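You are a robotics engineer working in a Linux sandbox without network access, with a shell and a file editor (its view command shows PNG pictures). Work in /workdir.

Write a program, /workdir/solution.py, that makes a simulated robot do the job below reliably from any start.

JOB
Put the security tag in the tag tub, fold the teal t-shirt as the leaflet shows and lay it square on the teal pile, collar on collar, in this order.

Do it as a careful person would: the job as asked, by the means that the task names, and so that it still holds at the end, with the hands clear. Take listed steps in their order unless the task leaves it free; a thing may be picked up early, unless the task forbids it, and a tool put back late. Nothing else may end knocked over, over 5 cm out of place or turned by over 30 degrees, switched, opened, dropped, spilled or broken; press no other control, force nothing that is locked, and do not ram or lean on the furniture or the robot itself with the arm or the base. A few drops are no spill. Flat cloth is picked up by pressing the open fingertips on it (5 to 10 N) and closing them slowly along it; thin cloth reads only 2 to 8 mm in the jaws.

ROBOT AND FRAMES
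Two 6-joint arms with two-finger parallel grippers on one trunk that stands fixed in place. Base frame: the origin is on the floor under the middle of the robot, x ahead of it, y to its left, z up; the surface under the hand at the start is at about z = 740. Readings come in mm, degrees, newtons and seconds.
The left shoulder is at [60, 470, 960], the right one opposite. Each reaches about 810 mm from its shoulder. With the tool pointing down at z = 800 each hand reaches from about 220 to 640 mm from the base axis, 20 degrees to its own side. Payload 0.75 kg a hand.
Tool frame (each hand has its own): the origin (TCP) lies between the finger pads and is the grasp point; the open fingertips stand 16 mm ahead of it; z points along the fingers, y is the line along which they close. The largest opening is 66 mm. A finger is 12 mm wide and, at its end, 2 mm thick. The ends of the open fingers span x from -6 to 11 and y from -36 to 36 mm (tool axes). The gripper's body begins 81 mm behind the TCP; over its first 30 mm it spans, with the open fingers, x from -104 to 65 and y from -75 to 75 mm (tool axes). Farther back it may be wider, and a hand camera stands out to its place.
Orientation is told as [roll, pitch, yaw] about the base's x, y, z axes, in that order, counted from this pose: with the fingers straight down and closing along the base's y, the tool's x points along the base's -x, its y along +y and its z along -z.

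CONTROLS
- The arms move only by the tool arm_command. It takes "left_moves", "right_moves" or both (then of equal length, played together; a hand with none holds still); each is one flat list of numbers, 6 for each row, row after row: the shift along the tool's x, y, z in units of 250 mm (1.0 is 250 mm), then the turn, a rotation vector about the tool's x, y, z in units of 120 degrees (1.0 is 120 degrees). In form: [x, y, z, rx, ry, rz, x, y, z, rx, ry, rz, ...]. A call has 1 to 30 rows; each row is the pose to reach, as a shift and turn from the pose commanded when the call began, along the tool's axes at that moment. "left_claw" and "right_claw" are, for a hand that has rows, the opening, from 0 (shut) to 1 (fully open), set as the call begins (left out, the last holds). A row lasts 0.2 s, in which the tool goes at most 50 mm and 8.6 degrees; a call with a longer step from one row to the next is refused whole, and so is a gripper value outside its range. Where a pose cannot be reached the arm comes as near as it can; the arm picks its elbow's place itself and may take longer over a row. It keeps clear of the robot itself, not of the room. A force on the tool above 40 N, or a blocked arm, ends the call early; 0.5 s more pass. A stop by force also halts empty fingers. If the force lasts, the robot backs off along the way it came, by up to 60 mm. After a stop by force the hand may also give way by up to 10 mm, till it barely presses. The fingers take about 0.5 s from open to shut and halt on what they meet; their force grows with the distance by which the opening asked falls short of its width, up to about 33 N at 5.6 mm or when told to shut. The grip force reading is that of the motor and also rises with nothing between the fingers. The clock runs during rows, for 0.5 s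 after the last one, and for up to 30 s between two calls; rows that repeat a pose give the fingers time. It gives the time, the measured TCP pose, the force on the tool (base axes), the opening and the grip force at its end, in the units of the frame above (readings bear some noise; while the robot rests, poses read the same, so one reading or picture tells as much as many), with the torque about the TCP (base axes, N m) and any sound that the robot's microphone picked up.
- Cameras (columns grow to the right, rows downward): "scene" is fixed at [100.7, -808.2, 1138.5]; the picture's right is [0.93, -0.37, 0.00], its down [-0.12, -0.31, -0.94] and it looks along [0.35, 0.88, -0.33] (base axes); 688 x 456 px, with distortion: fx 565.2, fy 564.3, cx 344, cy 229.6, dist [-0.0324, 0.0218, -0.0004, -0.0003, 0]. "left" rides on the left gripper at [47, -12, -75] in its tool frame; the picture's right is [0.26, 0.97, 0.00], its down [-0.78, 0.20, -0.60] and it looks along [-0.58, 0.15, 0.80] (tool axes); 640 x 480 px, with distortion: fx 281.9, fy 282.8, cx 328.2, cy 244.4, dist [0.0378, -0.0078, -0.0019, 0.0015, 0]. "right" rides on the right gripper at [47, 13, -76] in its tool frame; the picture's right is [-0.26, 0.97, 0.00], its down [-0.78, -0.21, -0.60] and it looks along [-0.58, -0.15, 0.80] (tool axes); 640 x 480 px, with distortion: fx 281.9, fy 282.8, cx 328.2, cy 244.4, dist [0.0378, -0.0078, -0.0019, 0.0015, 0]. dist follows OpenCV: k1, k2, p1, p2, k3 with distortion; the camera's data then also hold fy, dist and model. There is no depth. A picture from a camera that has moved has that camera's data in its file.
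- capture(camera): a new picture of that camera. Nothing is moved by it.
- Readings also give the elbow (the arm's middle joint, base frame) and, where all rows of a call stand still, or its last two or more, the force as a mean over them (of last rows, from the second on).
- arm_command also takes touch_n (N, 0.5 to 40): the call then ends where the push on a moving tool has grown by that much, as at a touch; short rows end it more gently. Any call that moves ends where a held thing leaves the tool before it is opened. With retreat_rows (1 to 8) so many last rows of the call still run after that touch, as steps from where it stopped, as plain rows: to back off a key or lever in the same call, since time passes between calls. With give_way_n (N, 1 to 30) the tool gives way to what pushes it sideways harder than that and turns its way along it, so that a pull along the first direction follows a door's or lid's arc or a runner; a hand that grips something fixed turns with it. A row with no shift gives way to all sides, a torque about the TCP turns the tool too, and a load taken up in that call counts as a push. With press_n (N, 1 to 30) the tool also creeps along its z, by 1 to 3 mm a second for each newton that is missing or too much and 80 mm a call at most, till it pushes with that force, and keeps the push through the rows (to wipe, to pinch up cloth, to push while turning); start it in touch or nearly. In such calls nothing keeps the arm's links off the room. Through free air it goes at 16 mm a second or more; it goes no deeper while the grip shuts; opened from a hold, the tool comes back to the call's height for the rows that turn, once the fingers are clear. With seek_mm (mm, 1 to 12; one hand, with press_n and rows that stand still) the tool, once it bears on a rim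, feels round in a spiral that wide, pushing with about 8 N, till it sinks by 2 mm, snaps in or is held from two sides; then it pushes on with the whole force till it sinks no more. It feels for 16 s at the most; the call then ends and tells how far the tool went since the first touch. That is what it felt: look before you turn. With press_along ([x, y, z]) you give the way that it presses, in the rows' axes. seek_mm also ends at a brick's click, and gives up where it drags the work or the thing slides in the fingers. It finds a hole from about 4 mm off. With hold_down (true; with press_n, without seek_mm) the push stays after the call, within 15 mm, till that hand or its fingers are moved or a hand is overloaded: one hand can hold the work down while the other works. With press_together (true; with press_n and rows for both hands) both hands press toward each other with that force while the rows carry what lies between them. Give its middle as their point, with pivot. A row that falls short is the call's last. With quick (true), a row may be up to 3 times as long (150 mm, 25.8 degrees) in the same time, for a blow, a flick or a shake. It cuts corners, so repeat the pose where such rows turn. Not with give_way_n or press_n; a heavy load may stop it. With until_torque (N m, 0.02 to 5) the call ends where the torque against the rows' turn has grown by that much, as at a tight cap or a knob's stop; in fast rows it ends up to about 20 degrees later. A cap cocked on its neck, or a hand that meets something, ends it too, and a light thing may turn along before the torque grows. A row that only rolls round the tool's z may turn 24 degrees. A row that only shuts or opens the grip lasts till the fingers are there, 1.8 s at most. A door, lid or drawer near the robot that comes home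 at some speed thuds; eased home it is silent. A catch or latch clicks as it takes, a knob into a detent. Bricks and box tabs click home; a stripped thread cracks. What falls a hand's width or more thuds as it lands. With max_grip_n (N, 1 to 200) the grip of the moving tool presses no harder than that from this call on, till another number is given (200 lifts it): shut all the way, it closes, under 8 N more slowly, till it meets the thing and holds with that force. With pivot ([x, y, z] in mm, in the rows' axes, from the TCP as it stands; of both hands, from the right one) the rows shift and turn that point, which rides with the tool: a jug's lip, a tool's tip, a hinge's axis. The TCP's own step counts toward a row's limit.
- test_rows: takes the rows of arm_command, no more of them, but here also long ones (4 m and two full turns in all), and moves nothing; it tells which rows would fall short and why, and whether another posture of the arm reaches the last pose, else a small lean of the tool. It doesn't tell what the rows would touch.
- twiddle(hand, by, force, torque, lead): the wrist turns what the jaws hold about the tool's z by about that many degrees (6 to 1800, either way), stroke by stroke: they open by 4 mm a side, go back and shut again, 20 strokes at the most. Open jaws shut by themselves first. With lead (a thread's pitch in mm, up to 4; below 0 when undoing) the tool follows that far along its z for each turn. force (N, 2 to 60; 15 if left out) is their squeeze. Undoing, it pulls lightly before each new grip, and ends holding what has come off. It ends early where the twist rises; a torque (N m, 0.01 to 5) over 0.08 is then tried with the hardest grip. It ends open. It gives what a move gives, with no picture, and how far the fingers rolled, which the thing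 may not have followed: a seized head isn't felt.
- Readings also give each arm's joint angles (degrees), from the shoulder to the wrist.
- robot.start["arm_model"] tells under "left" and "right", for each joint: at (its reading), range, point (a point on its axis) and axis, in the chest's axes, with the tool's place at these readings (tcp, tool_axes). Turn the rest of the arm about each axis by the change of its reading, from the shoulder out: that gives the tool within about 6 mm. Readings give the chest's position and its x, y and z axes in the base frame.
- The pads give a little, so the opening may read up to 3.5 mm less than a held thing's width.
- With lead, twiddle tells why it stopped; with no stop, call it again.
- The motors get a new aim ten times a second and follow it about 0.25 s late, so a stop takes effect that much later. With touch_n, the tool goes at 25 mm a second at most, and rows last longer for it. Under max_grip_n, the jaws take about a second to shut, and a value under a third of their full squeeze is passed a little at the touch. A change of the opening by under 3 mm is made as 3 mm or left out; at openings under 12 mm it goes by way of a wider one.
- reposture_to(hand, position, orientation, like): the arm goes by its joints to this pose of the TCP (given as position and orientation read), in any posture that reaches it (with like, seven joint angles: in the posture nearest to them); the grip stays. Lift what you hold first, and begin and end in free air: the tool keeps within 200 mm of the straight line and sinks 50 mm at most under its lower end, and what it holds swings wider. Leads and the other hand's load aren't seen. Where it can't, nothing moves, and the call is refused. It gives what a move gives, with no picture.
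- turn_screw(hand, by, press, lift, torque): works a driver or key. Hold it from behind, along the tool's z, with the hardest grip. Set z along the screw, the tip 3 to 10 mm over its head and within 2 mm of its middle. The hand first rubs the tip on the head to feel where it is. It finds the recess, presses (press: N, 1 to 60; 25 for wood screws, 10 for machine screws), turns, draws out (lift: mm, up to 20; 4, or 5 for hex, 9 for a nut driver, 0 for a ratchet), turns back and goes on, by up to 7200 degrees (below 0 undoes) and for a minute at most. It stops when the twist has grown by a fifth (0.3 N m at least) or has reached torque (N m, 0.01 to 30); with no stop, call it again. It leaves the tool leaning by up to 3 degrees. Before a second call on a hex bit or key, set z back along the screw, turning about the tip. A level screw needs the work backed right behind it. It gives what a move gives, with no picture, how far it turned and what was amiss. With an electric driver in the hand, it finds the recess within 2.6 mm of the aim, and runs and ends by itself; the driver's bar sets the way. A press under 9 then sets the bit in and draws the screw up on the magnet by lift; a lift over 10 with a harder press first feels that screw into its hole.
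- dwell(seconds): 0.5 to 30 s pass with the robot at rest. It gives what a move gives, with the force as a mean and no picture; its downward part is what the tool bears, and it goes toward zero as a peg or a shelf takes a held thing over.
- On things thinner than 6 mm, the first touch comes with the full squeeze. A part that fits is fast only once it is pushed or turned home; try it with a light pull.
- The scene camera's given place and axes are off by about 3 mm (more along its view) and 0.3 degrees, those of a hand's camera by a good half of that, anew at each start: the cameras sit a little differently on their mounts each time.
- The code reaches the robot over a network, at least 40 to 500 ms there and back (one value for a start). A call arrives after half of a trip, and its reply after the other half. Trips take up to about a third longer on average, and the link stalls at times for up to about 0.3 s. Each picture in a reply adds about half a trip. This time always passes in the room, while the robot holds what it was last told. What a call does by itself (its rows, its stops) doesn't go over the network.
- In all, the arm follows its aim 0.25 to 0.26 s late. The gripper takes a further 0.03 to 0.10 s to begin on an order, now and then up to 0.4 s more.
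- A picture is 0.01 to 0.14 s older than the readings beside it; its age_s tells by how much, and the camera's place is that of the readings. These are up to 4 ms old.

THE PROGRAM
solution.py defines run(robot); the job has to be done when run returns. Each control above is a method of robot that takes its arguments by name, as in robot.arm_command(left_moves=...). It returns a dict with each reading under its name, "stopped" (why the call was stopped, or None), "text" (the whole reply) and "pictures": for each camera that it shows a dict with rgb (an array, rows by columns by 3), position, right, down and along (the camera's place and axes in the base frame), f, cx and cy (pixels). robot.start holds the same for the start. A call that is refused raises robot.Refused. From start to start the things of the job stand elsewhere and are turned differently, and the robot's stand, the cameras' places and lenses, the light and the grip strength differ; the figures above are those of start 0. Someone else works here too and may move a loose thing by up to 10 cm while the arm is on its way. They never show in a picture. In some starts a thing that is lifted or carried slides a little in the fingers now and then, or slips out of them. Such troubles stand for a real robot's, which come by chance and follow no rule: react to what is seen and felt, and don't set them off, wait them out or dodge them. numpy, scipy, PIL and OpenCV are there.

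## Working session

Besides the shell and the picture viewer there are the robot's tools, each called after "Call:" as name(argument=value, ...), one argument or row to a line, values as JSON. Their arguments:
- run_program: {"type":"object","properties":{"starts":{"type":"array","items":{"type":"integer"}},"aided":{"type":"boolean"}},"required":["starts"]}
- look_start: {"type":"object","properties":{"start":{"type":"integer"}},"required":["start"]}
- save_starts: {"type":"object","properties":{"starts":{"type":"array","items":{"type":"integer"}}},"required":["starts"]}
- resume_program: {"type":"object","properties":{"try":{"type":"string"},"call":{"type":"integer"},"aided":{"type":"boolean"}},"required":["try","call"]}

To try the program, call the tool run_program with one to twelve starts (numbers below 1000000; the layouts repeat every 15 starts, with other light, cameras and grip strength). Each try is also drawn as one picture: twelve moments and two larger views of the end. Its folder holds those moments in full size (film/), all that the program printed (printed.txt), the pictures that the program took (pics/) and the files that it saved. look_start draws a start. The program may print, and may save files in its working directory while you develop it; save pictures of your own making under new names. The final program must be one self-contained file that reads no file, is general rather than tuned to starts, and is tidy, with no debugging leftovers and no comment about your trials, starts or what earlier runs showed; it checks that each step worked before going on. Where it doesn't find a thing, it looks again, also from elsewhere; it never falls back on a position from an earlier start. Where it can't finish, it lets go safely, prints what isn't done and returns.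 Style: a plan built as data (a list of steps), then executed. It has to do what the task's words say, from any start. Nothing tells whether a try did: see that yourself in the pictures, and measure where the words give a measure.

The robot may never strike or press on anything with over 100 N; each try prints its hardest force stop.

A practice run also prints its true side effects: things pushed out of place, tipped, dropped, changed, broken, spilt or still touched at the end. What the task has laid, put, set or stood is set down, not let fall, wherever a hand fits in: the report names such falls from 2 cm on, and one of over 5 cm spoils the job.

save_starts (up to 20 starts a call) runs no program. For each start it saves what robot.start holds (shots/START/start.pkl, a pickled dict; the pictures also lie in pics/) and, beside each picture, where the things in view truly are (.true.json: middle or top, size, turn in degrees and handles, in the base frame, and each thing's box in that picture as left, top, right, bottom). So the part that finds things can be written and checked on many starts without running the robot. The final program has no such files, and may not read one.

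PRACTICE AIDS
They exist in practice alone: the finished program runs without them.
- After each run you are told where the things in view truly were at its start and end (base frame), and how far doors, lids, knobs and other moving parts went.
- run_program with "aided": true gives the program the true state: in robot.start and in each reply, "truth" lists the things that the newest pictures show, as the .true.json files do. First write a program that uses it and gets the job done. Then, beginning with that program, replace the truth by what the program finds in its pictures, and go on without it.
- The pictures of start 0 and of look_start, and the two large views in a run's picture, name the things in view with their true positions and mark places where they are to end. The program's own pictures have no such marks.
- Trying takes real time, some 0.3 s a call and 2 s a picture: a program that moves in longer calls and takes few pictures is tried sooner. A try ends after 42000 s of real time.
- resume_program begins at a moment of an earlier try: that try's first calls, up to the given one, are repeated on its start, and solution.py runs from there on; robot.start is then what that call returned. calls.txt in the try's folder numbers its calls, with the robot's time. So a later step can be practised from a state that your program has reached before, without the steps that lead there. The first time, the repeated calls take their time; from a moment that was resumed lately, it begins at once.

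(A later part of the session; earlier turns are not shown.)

View /workdir/dev/z.png

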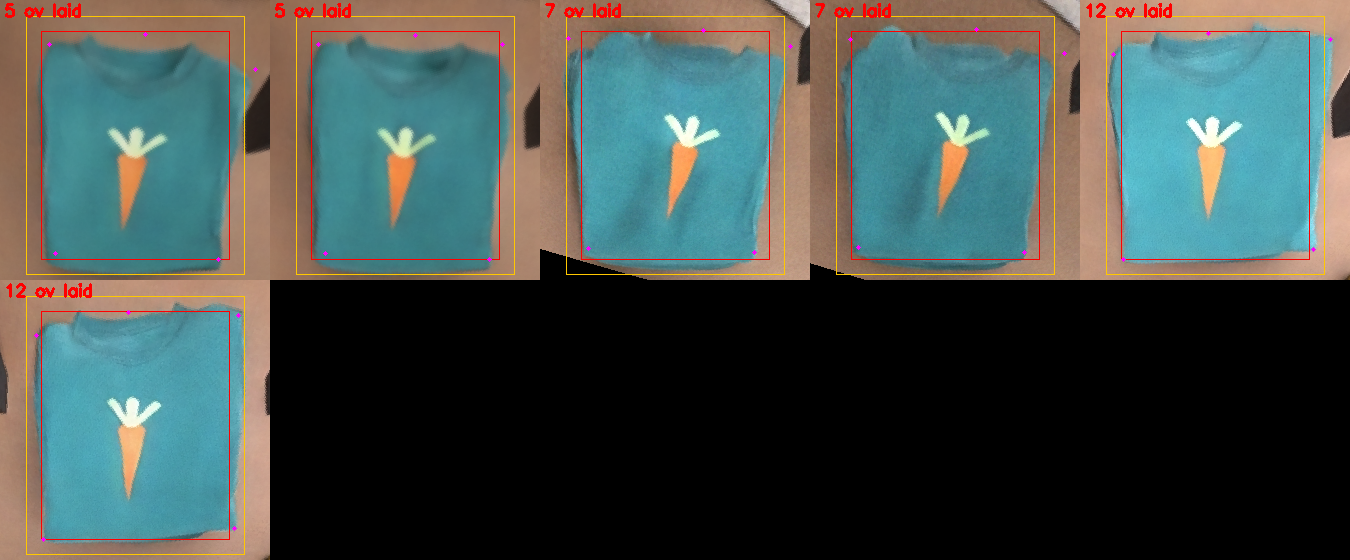

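```bash
cd /workdir/dev; ls; cat b.sh; cat k.py; cat e14.py; wc -l p?.py; cat p0.py p1.py
```

```text
b.sh
ba0.pkl
ba0.py
ba1.py
c1.py
c2.py
c3.pkl
c3.py
c4.py
camerr.py
col.py
e1.py
e10.py
e11.py
e12.py
e13.py
e14.py
e15.py
e2.py
e3.py
e4.py
e5.py
e6.py
e7.py
e8.py
e9.py
fake.py
geo.py
k.py
k1.npy
k1.py
k2.py
kin.py
lag.py
lag2.py
lib0.py
m0.png
m1.png
m2.png
m3.png
m4.png
mk.py
mont.py
o.py
o2.py
o3.py
off.py
old
p0.py
p1.py
p2.py
p3.py
p4.py
p5.py
p6.py
p7.py
p8.py
q1.py
q2.py
q3.py
q4.py
q5.py
r0.py
r1.py
r10.py
r2.py
r3.py
r4.py
r5.py
r6.py
r7.py
s1.py
s10.py
s11.py
s12.py
s13.py
s14.py
s15.py
s16.py
s2.py
s3.py
s4.py
s5.py
s6.py
s7.py
s8.py
s9.py
seg.py
sheet.py
sm.sh
spy.py
st.py
sub.py
t1.py
t20.py
t21.py
t22.py
t23.py
t24.py
t25.py
t26.py
things.pkl
tpl.py
tr.py
u1.py
u2.py
y.png
z.png
z.py
#!/bin/sh
cd /workdir/dev; cat p0.py k.py p[1-9].py spy.py $1.py > ../solution.py
KNOBS = {}
def K(name, default): return KNOBS.get(name, default)
for ks, sv, h in (((8, 0), 122, 200), ((7, 3, 13, 1), 116, 200), ((11, 10, 6, 12), 116, 225), ((5, 14), 110, 200)):
    for k in ks: VARS[k] = dict(sv=sv, nsh=sv - 7.5 - 174, farsh=82, high=h)
   18 p0.py
  245 p1.py
  288 p2.py
   85 p3.py
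  109 p4.py
   83 p5.py
  189 p6.py
  221 p7.py
   74 p8.py
 1312 total
"""Puts the security tag in its tub, folds the teal t-shirt and lays it on the teal pile."""
from collections import namedtuple

import cv2
import numpy as np
from scipy.linalg import block_diag

SIDES = ("left", "right")
TABLE = 740.0


class Trouble(Exception):
    """A step did not work."""


def require(condition, complaint):
    if not condition:
        raise Trouble(complaint)


# ---------------------------------------------------------------- geometry

def rotation(vector):
    """Matrix of a rotation vector given in degrees."""
    return cv2.Rodrigues(np.radians(np.asarray(vector, float)))[0]


def rotation_vector(matrix):
    return np.degrees(cv2.Rodrigues(matrix)[0].ravel())


def about_y(angle):
    return rotation([0, angle, 0])


def about_z(angle):
    return rotation([0, 0, angle])


def heading(angle):
    return np.array([np.cos(np.radians(angle)), np.sin(np.radians(angle))])


def bearing(vector):
    return np.degrees(np.arctan2(vector[1], vector[0]))


def wrap(angle, middle=0.0, period=360.0):
    """The equivalent of an angle that is nearest to middle."""
    return (angle - middle + period / 2) % period - period / 2 + middle


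def placed(points, pose):
    """Points of a thing's own frame, with the thing at pose (x, y, turn)."""
    points = np.array(points, float)
    points[..., :2] = points[..., :2] @ about_z(pose[2])[:2, :2].T + pose[:2]
    return points


def within(points, pose):
    """Points of the table, in the frame of a thing at pose."""
    return (np.asarray(points)[..., :2] - pose[:2]) @ about_z(pose[2])[:2, :2]


def distance(a, b):
    return np.linalg.norm(np.asarray(a)[..., :2] - np.asarray(b)[:2], axis=-1)


# ---------------------------------------------------------------- arms

DOWN = np.diag([-1.0, 1.0, -1.0])
UPPER_ARM, FOREARM, HAND, FINGERTIP, OPENING = 305.9, 300.0, 200.0, 16.0, 66.0
JOINT_FRICTION = np.array([0.2, 0.5, 0.5, 0.1, 0.15, 0.27])  # degrees that each joint trails by


def way(xy, z, yaw, lean=(0.0, 0.0)):
    """A waypoint: fingertips, yaw, and the degrees that the fingers lean toward x and y."""
    return np.array([xy[0], xy[1], z, yaw, lean[0], lean[1]], float)


def raised(point, by):
    return point + [0, 0, by, 0, 0, 0]


def above(stop, by):
    return {side: raised(point, by) for side, point in stop.items()}


class Arm:
    """Kinematics of one arm, and what has been learnt about its errors."""

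    def __init__(self, side, reading):
        self.side = side
        self.shoulder = np.array([60.0, 470.0 if side == "left" else -470.0, 960.0])
        self.offsets = np.zeros(6)  # true joint angles less those read
        self.play = np.zeros(6)  # from -1 to 1: the way that each joint last moved
        self.trim = np.zeros(6)  # shift and turn added to every command
        self.command = self.read(reading)
        self.aim = self.waypoint(reading)
        self.angles = self.joints(*self.command)

    def read(self, reading):
        roll, pitch, yaw = reading[self.side + "_orientation"]
        axes = about_z(yaw) @ about_y(pitch) @ rotation([roll, 0, 0]) @ DOWN
        return np.array(reading[self.side + "_position"], float), axes

    def joints(self, position, axes):
        wrist = position - HAND * axes[:, 2] - self.shoulder
        span = np.linalg.norm(wrist)
        slope = np.arctan2(np.hypot(*wrist[:2]), wrist[2])
        corner = [np.arccos(min(1.0, (a * a + span * span - b * b) / (2 * a * span)))
                  for a, b in ((UPPER_ARM, FOREARM), (FOREARM, UPPER_ARM))]
        upper, fore = np.degrees([slope - corner[0], slope + corner[1]])
        m = (about_z(bearing(wrist)) @ about_y(fore)).T @ axes
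        return np.array([bearing(wrist), upper, fore - upper, bearing(m[:2, 2]),
                         np.degrees(np.arccos(np.clip(m[2, 2], -1, 1))), bearing([-m[2, 0], m[2, 1]])])

    def pose(self, q):
        upper = about_z(q[0]) @ about_y(q[1])
        fore = upper @ about_y(q[2])
        axes = fore @ about_z(q[3]) @ about_y(q[4]) @ about_z(q[5])
        return self.shoulder + UPPER_ARM * upper[:, 2] + FOREARM * fore[:, 2] + HAND * axes[:, 2], axes

    def waypoint(self, reading):
        """Where the fingertips truly are."""
        position, axes = self.pose(self.joints(*self.read(reading)) + self.offsets)
        fingers = axes[:, 2]
        lean = heading(bearing(fingers)) * np.degrees(np.arccos(np.clip(-fingers[2], -1, 1)))
        upright = rotation([-lean[1], lean[0], 0]) @ axes
        tip = position + FINGERTIP * fingers
        yaw = wrap(bearing(-upright[:2, 0]), bearing(tip - self.shoulder))
        return way(tip, tip[2], yaw, lean)

    def angles_at(self, point):
        """Joint readings that put the fingertips at a waypoint."""
        axes = rotation([point[5], -point[4], 0]) @ about_z(point[3]) @ DOWN
        return self.joints(point[:3] - FINGERTIP * axes[:, 2], axes) - self.offsets

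    def offsets_prior(self):
        """Inverse covariance of the offsets: they turn the hand by degrees, yet shift it by little."""
        q = self.angles_at(way((400, self.shoulder[1] / 2), TABLE + 40, 0))
        shifts = np.array([self.pose(q + change)[0] - self.pose(q)[0] for change in np.eye(6)])
        return np.diag(np.array([1.0, 0.7, 0.7, 2.5, 2.0, 2.5]) ** -2) + shifts @ shifts.T / 2.5 ** 2

    def reaches(self, point):
        q = self.angles_at(point)
        return q[1] < 78 and q[2] > 24 and q[4] < 122

    def within_reach(self, point, direction=None):
        """The waypoint with the least lean added, outward if not told, that the arm needs."""
        if self.reaches(point):
            return point
        if direction is None:
            direction = bearing(point[:3] - self.shoulder)
        lean = np.r_[0, 0, 0, 0, heading(direction)]
        enough = next((t for t in range(6, 61, 6) if self.reaches(point + t * lean)), None)
        if enough is None:
            raise Trouble(f"the {self.side} hand cannot reach {point[:3].round()}")
        for step in (3.0, 1.5, 0.75, 0.4):
            if self.reaches(point + (enough - step) * lean):
                enough -= step
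        return point + enough * lean

    def leaning(self, point, direction, wanted):
        """The waypoint leaning toward a bearing by as much of wanted as keeps the wrist from straightening."""
        step = np.r_[0, 0, 0, 0, heading(direction)]
        for _ in range(int(wanted)):
            q = self.angles_at(point + step)
            if q[4] < 22 or abs(q[3]) > 80 or abs(q[5]) > 165:
                break
            point = point + step
        return point

    def lead(self, point):
        """The pose to command next so that the arm, for all its friction, gets to a waypoint."""
        q = self.angles_at(self.within_reach(point))
        self.play = np.clip(self.play + (q - self.angles) / 0.15, -1, 1)
        self.angles, self.aim = q, point
        position, axes = self.pose(q + JOINT_FRICTION * self.play)
        return position + self.trim[:3], rotation(self.trim[3:]) @ axes

    def rows(self, poses):
        """The poses as rows of one call."""
        position, axes = self.command
        return [float(value) for p, a in poses
                for value in np.r_[axes.T @ (p - position) / 250, rotation_vector(axes.T @ a) / 120]]

    def miss(self, reading):
        """Shift and turn from where the hand rests to where it should."""
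        (position, axes), (wanted, wanted_axes) = self.read(reading), self.pose(self.angles)
        return np.r_[wanted - position, rotation_vector(wanted_axes @ axes.T)]

    def resume(self, reading):
        """Takes the place where a call left the hand as the one that was commanded."""
        self.angles = self.joints(*self.read(reading))
        self.command = self.lead(self.waypoint(reading))


class Hands:
    """Moves both arms through waypoints."""

    def __init__(self, robot):
        self.robot = robot
        self.reading = dict(robot.start)
        self.arms = {side: Arm(side, robot.start) for side in SIDES}

    def aim(self, side):
        return self.arms[side].aim.copy()

    def width(self, side):
        return self.reading[side + "_grip_width"]

    def upward_force(self, side):
        return self.reading[side + "_ft_force"][2]

    def send(self, paths, opening=None, **options):
        for side, poses in paths.items():
            options[side + "_moves"] = self.arms[side].rows(poses)
            if opening is not None:
                options[side + "_claw"] = (opening[side] if isinstance(opening, dict) else opening) / OPENING
        reply = self.robot.arm_command(**options)
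        self.reading.update(reply)
        for side, poses in paths.items():
            self.arms[side].command = poses[-1]
        cut_short = reply["stopped"] or ("out of reach" in reply["text"] and "a pose is out of reach")
        if cut_short:
            for side in paths:
                self.arms[side].resume(reply)
            raise Trouble(f"a move ended early: {cut_short}")

    def follow(self, routes, step=42.0, eased=False, **options):
        """Plays routes of equally many waypoints together, in rows of at most step mm.

        Eased, the hands take a second to start and to stop, so that hanging cloth does not swing.
        """
        legs = np.array([[self.arms[side].aim, *points] for side, points in routes.items()])
        change = np.diff(legs, axis=1)
        cuts = np.maximum(np.linalg.norm(change[..., :3], axis=2) / (2 if eased else 5),
                          np.linalg.norm(change[..., 3:], axis=2)).max(axis=0)
        fine = [legs[:, leg] + share * change[:, leg]
                for leg, count in enumerate(cuts) for share in np.linspace(0, 1, int(count) + 2)[1:]]
        poses = [[self.arms[side].lead(point) for side, point in zip(routes, points)] for points in fine]
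        rows = [[self.arms[side].command for side in routes]]
        for done, (now, after) in enumerate(zip(poses, poses[1:])):
            limit = min(step, np.sqrt(0.8 * step * min(done, len(poses) - done))) if eased else step
            if any(np.linalg.norm(p - q) > limit or np.linalg.norm(rotation_vector(a.T @ b)) > 8
                   for (p, a), (q, b) in zip(rows[-1], after)):
                rows.append(now)
        rows.append(poses[-1])
        for first in range(1, len(rows), 30):
            self.send(dict(zip(routes, zip(*rows[first:first + 30]))), **options)

    def go(self, *stops, **options):
        """Moves through stops, each of which gives a waypoint for the same hands."""
        self.follow({side: [stop[side] for stop in stops] for side in stops[0]}, **options)

    def stay(self, sides, rows=1, **options):
        self.send({side: [self.arms[side].command] * rows for side in sides}, **options)

    def settle(self, sides):
        """In free air: adds what the hands miss their aims by to the commands that follow."""
        for side in sides:
            self.arms[side].trim += self.arms[side].miss(self.reading)
```

```bash
cd /workdir/dev; cat p2.py p3.py
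```

```text
# ---------------------------------------------------------------- seeing

class View:
    """One picture, sorted into the colours of the table and of the things on it."""

    def __init__(self, picture, mount, arm=None, reading=None):
        self.mount, self.arm = mount, arm
        self.position = np.array(picture["position"], float)
        self.axes = np.array([picture["right"], picture["down"], picture["along"]], float).T
        self.matrix = np.array([[picture["f"], 0, picture["cx"]], [0, picture["fy"], picture["cy"]], [0, 0, 1]])
        self.distortion = np.array(picture["dist"], float)
        self.angles = arm.joints(*arm.read(reading)) if arm else None
        self.found = {}
        image = np.log(cv2.GaussianBlur(picture["rgb"].astype(np.float32), (0, 0), 0.8) + 6)
        red, green, blue = np.moveaxis(image, 2, 0)
        brown = (red - green > 0.08) & (red - green < 0.45) & (green - blue > 0) & (green - blue < 0.45) & (red > 4.5)
        brown &= np.abs(red - 2 * green + blue) < 0.2
        red, green, blue = np.moveaxis(image - (np.median(image[brown], axis=0) if brown.any() else 0), 2, 0)
        cool, yellow = (green + blue) / 2 - red, green - blue
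        self.levels = {"teal": cool, "yellow": yellow, "white": cool}
        masks = {"table": (np.abs(cool) < 0.16) & (np.abs(yellow) < 0.17) & (green > -0.75),
                 "teal": (cool > 0.6) & (yellow < 0) & (yellow > -0.5) & (green > -0.8),
                 "yellow": (yellow > 0.35) & (green - red > -0.15) & (green - red < 0.25) & (green > -0.6),
                 "white": (cool > 0.19) & (cool < 0.6) & (yellow < -0.08) & (green > -0.5),
                 "pale": (cool > 0.15) & (cool < 0.6) & (green > 0.15),
                 "orange": (cool < -0.1) & (red > 0)}
        self.masks = {name: cv2.morphologyEx(mask.astype(np.uint8), cv2.MORPH_OPEN, np.ones((3, 3)))
                      for name, mask in masks.items()}

    def frame(self):
        """The camera's place and axes, corrected by the calibration."""
        position, axes = self.position + self.axes @ self.mount[:3], self.axes @ rotation(self.mount[3:])
        if self.arm is None:
            return position, axes
        (read, read_axes), (true, true_axes) = self.arm.pose(self.angles), self.arm.pose(self.angles + self.arm.offsets)
        turn = true_axes @ read_axes.T
        return true + turn @ (position - read), turn @ axes

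    def sample(self, name, points):
        """A colour's mask at points of the room; 0 outside the picture."""
        position, axes = self.frame()
        x, y, z = np.moveaxis((points - position) @ axes, -1, 0)
        x, y = x / np.maximum(z, 1), y / np.maximum(z, 1)
        square = np.minimum(x * x + y * y, 3)
        k1, k2, p1, p2, _ = self.distortion
        scale = 1 + k1 * square + k2 * square ** 2
        column = self.matrix[0, 0] * (x * scale + 2 * p1 * x * y + p2 * (square + 2 * x * x)) + self.matrix[0, 2]
        row = self.matrix[1, 1] * (y * scale + 2 * p2 * x * y + p1 * (square + 2 * y * y)) + self.matrix[1, 2]
        return pick(self.masks[name], np.stack([column, row], -1)).astype(np.float32)

    def edges(self, colour):
        """Where a colour borders on what it lies on: rays (x/z, y/z) and outward directions."""
        if colour not in self.found:
            mask, level = self.masks[colour], self.levels[colour]
            contours = cv2.findContours(mask, cv2.RETR_LIST, cv2.CHAIN_APPROX_NONE)[0]
            spots = np.vstack([c[::4, 0] for c in contours if len(c) > 16] + [[[0, 0]]])
            soft = cv2.GaussianBlur(mask.astype(np.float32), (0, 0), 2.0)
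            outward = -np.stack([cv2.Sobel(soft, cv2.CV_32F, *d)[spots[:, 1], spots[:, 0]] for d in ((1, 0), (0, 1))], 1)
            outward /= np.linalg.norm(outward, axis=1, keepdims=True) + 1e-9
            across = spots[:, None] + outward[:, None] * np.arange(-2.5, 6.6, 0.5)[:, None]
            ground = self.masks["table"] | self.masks["teal"] & ~mask
            clean = (pick(mask, across[:, :1]) * pick(ground, across[:, -3:])).all(axis=1)
            profile = pick(np.exp(-level), across, cv2.INTER_LINEAR)
            inside = np.clip((profile - profile[:, -1:]) / (profile[:, :1] - profile[:, -1:] + 1e-6), 0, 1)
            pixels = spots + outward * (inside.sum(axis=1, keepdims=True) / 2 - 2.75)
            rays = cv2.undistortPoints(pixels[:, None], self.matrix, self.distortion)[:, 0]
            self.found[colour] = rays[clean], outward[clean]
        return self.found[colour]


def pick(image, pixels, mode=cv2.INTER_NEAREST):
    pixels = np.clip(pixels, -9, 9999).astype(np.float32)
    return cv2.remap(image, pixels[..., 0], pixels[..., 1], mode)


class Shape:
    """A thing's model: flat outline or convex solid, at a pose that the pictures refine."""

    def __init__(self, colour, points, pose, solid=True, play=()):
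        """play: (shifts of the points for one unit, likely units) for each way the shape may vary."""
        self.colour, self.base, self.solid = colour, np.array(points, float), solid
        self.modes = np.array([mode for mode, _ in play]).reshape(len(play), *self.base.shape)
        self.values = np.r_[pose, np.zeros(len(play))]
        self.spread = np.r_[60.0, 60.0, 25.0, [spread for _, spread in play]]
        self.support = 0.0

    @property
    def pose(self):
        return self.values[:3]

    def own_points(self):
        return self.base + np.tensordot(self.values[3:], self.modes, 1)

    def points(self):
        return placed(self.own_points(), self.pose)

    def match(self, view, limit):
        """Pairs a view's edges with sides of the silhouette: rays, ends of the sides, and noise."""
        position, axes = view.frame()
        seen = (self.points() - position) @ axes
        ahead = np.flatnonzero(seen[:, 2] > 15)
        flat = seen[:, :2] / np.maximum(seen[:, 2:], 15)
        if self.solid and len(ahead) > 2:
            first = ahead[cv2.convexHull(flat[ahead].astype(np.float32), clockwise=True, returnPoints=False).ravel()]
            second = np.roll(first, -1)
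        else:
            first = ahead[np.isin((ahead + 1) % len(seen), ahead)]
            second = (first + 1) % len(seen)
        rays, outward = view.edges(self.colour)
        if not len(first) or not len(rays):
            return rays[:0], first[:0], second[:0], np.zeros(0)
        side = flat[second] - flat[first]
        length = np.linalg.norm(side, axis=1) + 1e-9
        to = rays[:, None] - flat[first]
        share = np.clip((to * side).sum(axis=2) / length ** 2, 0, 1)
        depth = 1 / ((1 - share) / seen[first, 2] + share / seen[second, 2])
        gap = np.linalg.norm(to - share[..., None] * side, axis=2) * depth
        gap[outward @ (side[:, ::-1] * [-1, 1]).T < 0.7 * length] = np.inf
        index, nearest = np.arange(len(rays)), gap.argmin(axis=1)
        keep = gap[index, nearest] < limit
        noise = np.hypot(0.7 / view.matrix[0, 0], 1.5 / depth[index, nearest])
        return rays[keep], first[nearest][keep], second[nearest][keep], noise[keep]


def fit(shapes, views, calibration=(), limits=(45, 30, 20, 12, 8, 6, 5)):
    """Fits shapes, and the given calibration values, to the edges in the views.

    calibration lists (array, inverse covariance about zero); the arrays are changed in place.
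    """
    blocks = [(shape.values, np.diag(shape.spread ** -2)) for shape in shapes] + list(calibration)
    prior = block_diag(*[matrix for _, matrix in blocks])
    expected = np.concatenate([np.r_[shape.pose, np.zeros(len(shape.modes))] for shape in shapes]
                              + [np.zeros(len(array)) for array, _ in calibration])

    def errors(pairs):
        frames = {view: view.frame() for view in views}
        points = {shape: shape.points() for shape in shapes}
        found = []
        for (shape, view), (rays, first, second, noise) in pairs.items():
            seen = (points[shape] - frames[view][0]) @ frames[view][1]
            plane = np.cross(seen[first], seen[second])
            found.append(((plane[:, :2] * rays).sum(axis=1) + plane[:, 2]) / np.hypot(*plane[:, :2].T) / noise)
        return np.concatenate(found)

    for limit in limits:
        pairs = {(shape, view): shape.match(view, limit) for shape in shapes for view in views}
        error, slopes = errors(pairs), []
        for array, _ in blocks:
            for k in range(len(array)):
                array[k] += 0.01
                slopes.append((errors(pairs) - error) / 0.01)
                array[k] -= 0.01
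        slopes, now, change = np.array(slopes).T, np.concatenate([a for a, _ in blocks]), np.zeros(len(prior))
        for _ in range(4):
            weighted = slopes.T * 0.15 / ((limit / 5) ** 2 + (error + slopes @ change) ** 2)
            change = np.linalg.solve(weighted @ slopes + prior, prior @ (expected - now) - weighted @ error)
        for array, _ in blocks:
            array += change[:len(array)]
            change = change[len(array):]
    for shape in shapes:
        shape.support = sum(len(shape.match(view, limits[-1])[0]) for view in views)


CELL = 4.0
MAP_CORNER = np.array([120.0, -760.0])
MAP = np.stack(np.meshgrid(np.arange(120, 860, CELL), np.arange(-760, 760, CELL)), -1)


def sightings(views, colours, z, cells=MAP):
    """A map of the table at height z: how many of the views show one of the colours."""
    points = np.dstack([cells, np.full(cells.shape[:2], z)])
    return sum((view.sample(colour, points) for view in views for colour in colours), np.zeros(cells.shape[:2]))


def evidence(views, colour, z):
    """A map that is near 1 where the views show a colour, and near -1 where they show table or cloth instead."""
    present, absent = sightings(views, [colour], z), sightings(views, {"table", "teal"} - {colour}, z)
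    return (present - absent) / (present + absent + 0.5)


def closed(chart, gap):
    """The cells of a map that are set, with gaps narrower than so many cells filled in."""
    return cv2.morphologyEx((chart > 0).astype(np.uint8), cv2.MORPH_CLOSE, np.ones((gap, gap)))


def clearance(chart):
    """How far each cell of a map is from the nearest one that is not set, in mm."""
    return cv2.distanceTransform(chart.astype(np.uint8), cv2.DIST_L2, 5) * CELL


def footprint(points, margin=0.0, corner=MAP_CORNER, size=MAP.shape[:2], solid=False):
    """The cells of a map that an outline covers."""
    cells = np.zeros(size, np.uint8)
    outline = np.round((np.asarray(points)[:, :2] - corner) / CELL * 16).astype(np.int32)
    outline = cv2.convexHull(outline) if solid else outline
    cv2.fillPoly(cells, [outline], 1, shift=4)
    if margin:
        cv2.polylines(cells, [outline], True, 1, int(2 * margin / CELL), shift=4)
    return cells.astype(np.float32)


def search(chart, points, turns, solid):
    """The pose at which an outline best fits a map, and how well the part in view fits: 1 at best."""
    half = int(distance(points, (0, 0)).max() / CELL) + 9

    def mean(image, cells):
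        return cv2.filter2D(image, -1, cells / cells.sum(), borderType=cv2.BORDER_CONSTANT)

    best = -np.inf, None, None, None
    for turn in turns:
        inner, near, outer = (footprint(placed(points, [0, 0, turn]), margin, -half * CELL, (2 * half + 1,) * 2, solid)
                              for margin in (0, 10, 26))
        inside, around = mean(chart, inner), -mean(chart, outer - near)
        _, score, _, (column, row) = cv2.minMaxLoc(inside + around + np.minimum(inside, around))
        if score > best[0]:
            best = score, (row, column), turn, (inner, outer - near)
    _, spot, turn, parts = best
    quality = [sign * mean(chart, part)[spot] / (mean(np.abs(chart), part)[spot] + 0.03)
               for sign, part in zip((1, -1), parts)]
    return np.r_[MAP[spot], turn], min(quality)


def rounded_box(length, width, radius, levels):
    """Points on a box with round corners; levels lists (z, inset)."""
    return np.array([[*(np.sign(heading(corner + 45)) * (np.array([length, width]) / 2 - radius - inset)
                        + radius * heading(corner + turn)), z]
                     for z, inset in levels for corner in (0, 90, 180, 270) for turn in (0, 45, 90)])


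def find(views, colour, points, z, turns, mask=1.0, solid=True, least=0.5):
    """The shape of a thing that the views show, or None."""
    pose, quality = search(evidence(views, colour, z) * mask, points, turns, solid)
    note('   find', colour, len(points), pose, round(quality, 2))  #DEV
    return Shape(colour, points, pose, solid) if quality > least else None


def area(views, colour, points):
    """How much of a colour the best of the views shows inside a flat outline, in square mm."""
    return max((sightings([view], [colour], points[0, 2]) * footprint(points)).sum() for view in views) * CELL ** 2


FINE_MAP = np.stack(np.meshgrid(np.arange(140, 780, CELL / 2), np.arange(-640, 700, CELL / 2)), -1)


def silhouette(views, z, other=None):
    """The outline of the largest teal patch at height z, leaving out what another shape covers."""
    votes = -sightings(views, ["table"], z, FINE_MAP)
    for view in views:
        teal = sightings([view], ["teal"], z, FINE_MAP)
        if other is not None:
            eye, corners = view.frame()[0], other.points()
            shadow = eye[:2] + (corners[:, :2] - eye[:2]) * (eye[2] - z) / (eye[2] - corners[:, 2:])
            teal *= 1 - footprint((shadow - FINE_MAP[0, 0]) * 2, 24, 0, FINE_MAP.shape[:2], True)
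        votes += teal
    cells = closed(cv2.GaussianBlur(votes, (0, 0), 1.0) - 0.3, 5)
    contours = cv2.findContours(cells, cv2.RETR_EXTERNAL, cv2.CHAIN_APPROX_NONE)[0]
    require(contours, "the shirt is not in view")
    return FINE_MAP[0, 0] + CELL / 2 * max(contours, key=cv2.contourArea)[:, 0]


def farthest(points, direction):
    reach = points @ heading(direction)
    return points[reach > reach.max() - 2].mean(axis=0)


def extent(points, axis, sign, low, high):
    """How far an outline reaches one way along an axis, between two values of the other axis."""
    lanes = [sign * points[np.abs(points[:, 1 - axis] - lane) <= 2, axis] for lane in np.arange(low, high, 4.0)]
    ends = [lane.max() for lane in lanes if len(lane)]
    require(ends, "a part of the shirt is not where it should be")
    return np.median(ends)


def oblong(outline, turn):
    """Pose, length, and widths at the back and the front of a roughly oblong outline."""
    for _ in range(3):
        points = within(outline, [0, 0, turn])
        low, high = np.percentile(points, [3, 97], axis=0)
        middle, half = (low + high) / 2, (high - low) / 2
        front, back = (extent(points - middle, 0, sign, -0.7 * half[1], 0.7 * half[1]) for sign in (1, -1))
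        left, right = np.array([[extent(points - middle, 1, sign, start, start + half[0] / 2)
                                 for start in (-0.8 * half[0], 0.2 * half[0])] for sign in (1, -1)])
        centre = (left - right) / 2
        place = placed(middle + [(front - back) / 2, centre.mean()], [0, 0, turn])
        turn += bearing([half[0], centre[1] - centre[0]])
    return np.r_[place, turn], front + back, left + right


# ---------------------------------------------------------------- the things

# The shirt's own frame: x toward the collar, the origin midway between the tips of the sleeves.
# It comes face up, with the hem thrown slantwise over the chest.
RUMPLED = [(-87, 204, 742), (-73, 167, 742), (-125, 168, 743), (-180, 169, 744), (-248, 213, 746), (-276, 171, 750),
           (-232, 88, 750), (-190, 6, 750), (-146, -80, 750), (-101, -163, 749), (-76, -167, 742), (-87, -204, 742),
           (1, -262, 742), (37, -207, 742), (68, -151, 742), (109, -52, 742), (100, -35, 742), (95, 0, 742),
           (100, 35, 742), (109, 52, 742), (68, 151, 742), (37, 207, 742), (1, 262, 742)]
RUMPLED_HEM, RUMPLED_TOP, HEM_CORNER = RUMPLED[1:8], RUMPLED[14:], (-248, 213)
# Face down: the side that lies open, and the whole outline with the other side folded in.
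OPEN_SIDE = [(100, -35, 742), (95, 0, 742), (100, 35, 742), (109, 52, 742), (68, 151, 742), (37, 207, 742),
             (1, 262, 742), (-87, 204, 742), (-74, 167, 742), (-200, 168, 742), (-335, 168, 742), (-335, 40, 742)]
HALF_FOLDED = OPEN_SIDE + [(-335, -92, 746), (100, -70, 746), (109, -52, 742)]
PILE = np.array([(x, side * y, z) for side in (1, -1) for x, y, z in [
    (-117, 0, 746), (-114, 62, 746), (-106, 83, 746), (20, 91, 746), (90, 93, 746), (112, 53, 746),
    (-111, 0, 795), (-108, 60, 795), (-102, 84, 795), (20, 92, 795), (87, 90, 795), (98, 53, 795)]], float)
PILE_WITH_SHIRT = np.vstack([PILE, rounded_box(220, 186, 12, [(818, 0)])])
PILE_TOP, PILE_LENGTH, PILE_WIDTH = 802.0, 229.0, 189.0
TUB = rounded_box(131, 81, 8, [(741, 3), (780, 0)])
TAG = np.vstack([rounded_box(60, 22, 6, [(741, 0), (750, 0)]),
                 rounded_box(24, 24, 11, [(752, 0), (763, 4)]) + [18, 0, 0]])

Folded = namedtuple("Folded", "pose length widths outline")


class Cell:
    """The robot, and what it knows of the table."""

    def __init__(self, robot):
        self.robot = robot
        self.hands = Hands(robot)
        self.arms = self.hands.arms
        self.mounts = {camera: np.zeros(6) for camera in (*SIDES, "scene")}
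        self.overview = self.take_in(robot.start)  # the views of the whole table
        self.views = []  # the views that the next step goes by
        self.shirt = self.folded = self.pile = self.tub = None
        self.home = None  # where the pile belongs, once it has been moved
        self.laid = False  # whether the shirt has been put on the pile
        self.retries = 0  # of the step in hand

    def take_in(self, reply):
        return [View(picture, self.mounts[camera], self.arms.get(camera), self.hands.reading)
                for camera, picture in reply["pictures"].items()]

    def look(self, *cameras):
        return [view for camera in cameras for view in self.take_in(self.robot.capture(camera=camera))]

    def look_from(self, posts):
        self.hands.go(posts, opening=OPENING)
        return self.look(*posts)

    def calibration(self):
        mount = np.diag(np.array([1.5, 1.5, 1.5, 0.15, 0.15, 0.15]) ** -2)
        return ([(arm.offsets, arm.offsets_prior()) for arm in self.arms.values()]
                + [(values, mount if camera in SIDES else mount / 3) for camera, values in self.mounts.items()])

    def off_pile(self):
        return 1 - footprint(self.pile.points(), 40, solid=True)


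LOOKOUTS = [{"left": way((260, 200), 1115, 0), "right": way((260, -260), 1115, 0)},
            {"left": way((400, 330), 1100, -80), "right": way((400, -330), 1100, 80)},
            {"left": way((400, 200), 1080, 40), "right": way((400, -200), 1080, -40)},
            {"left": way((280, 430), 1080, 0, (-12, 0)), "right": way((280, -60), 1080, 0, (-12, 0))}]


def survey(cell):
    for posts in LOOKOUTS[2:] if cell.retries else LOOKOUTS[:2]:
        cell.overview += cell.look_from(posts)


def see_things(cell):
    """Finds shirt, pile and tub, and with them the errors of the arms and cameras."""
    views = cell.overview
    cell.shirt = find(views, "teal", RUMPLED, 744, range(-180, 180, 5), solid=False)
    require(cell.shirt, "the shirt is not to be seen")
    fit([cell.shirt], views, cell.calibration(), (70, 50, 35, 25, 15, 10))
    cell.pile = find(views, "teal", PILE, 780, range(-45, 46, 6), 1 - footprint(cell.shirt.points(), 20))
    require(cell.pile, "the pile is not to be seen")
    cell.tub = find(views, "yellow", TUB, 760, range(-90, 90, 10))
    require(cell.tub, "the tub is not to be seen")
    fit([cell.shirt, cell.pile, cell.tub], views, cell.calibration(), (25, 15, 10, 7, 5))
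    note('   things', cell.shirt.pose, cell.pile.pose, cell.tub.pose)  #DEV
```

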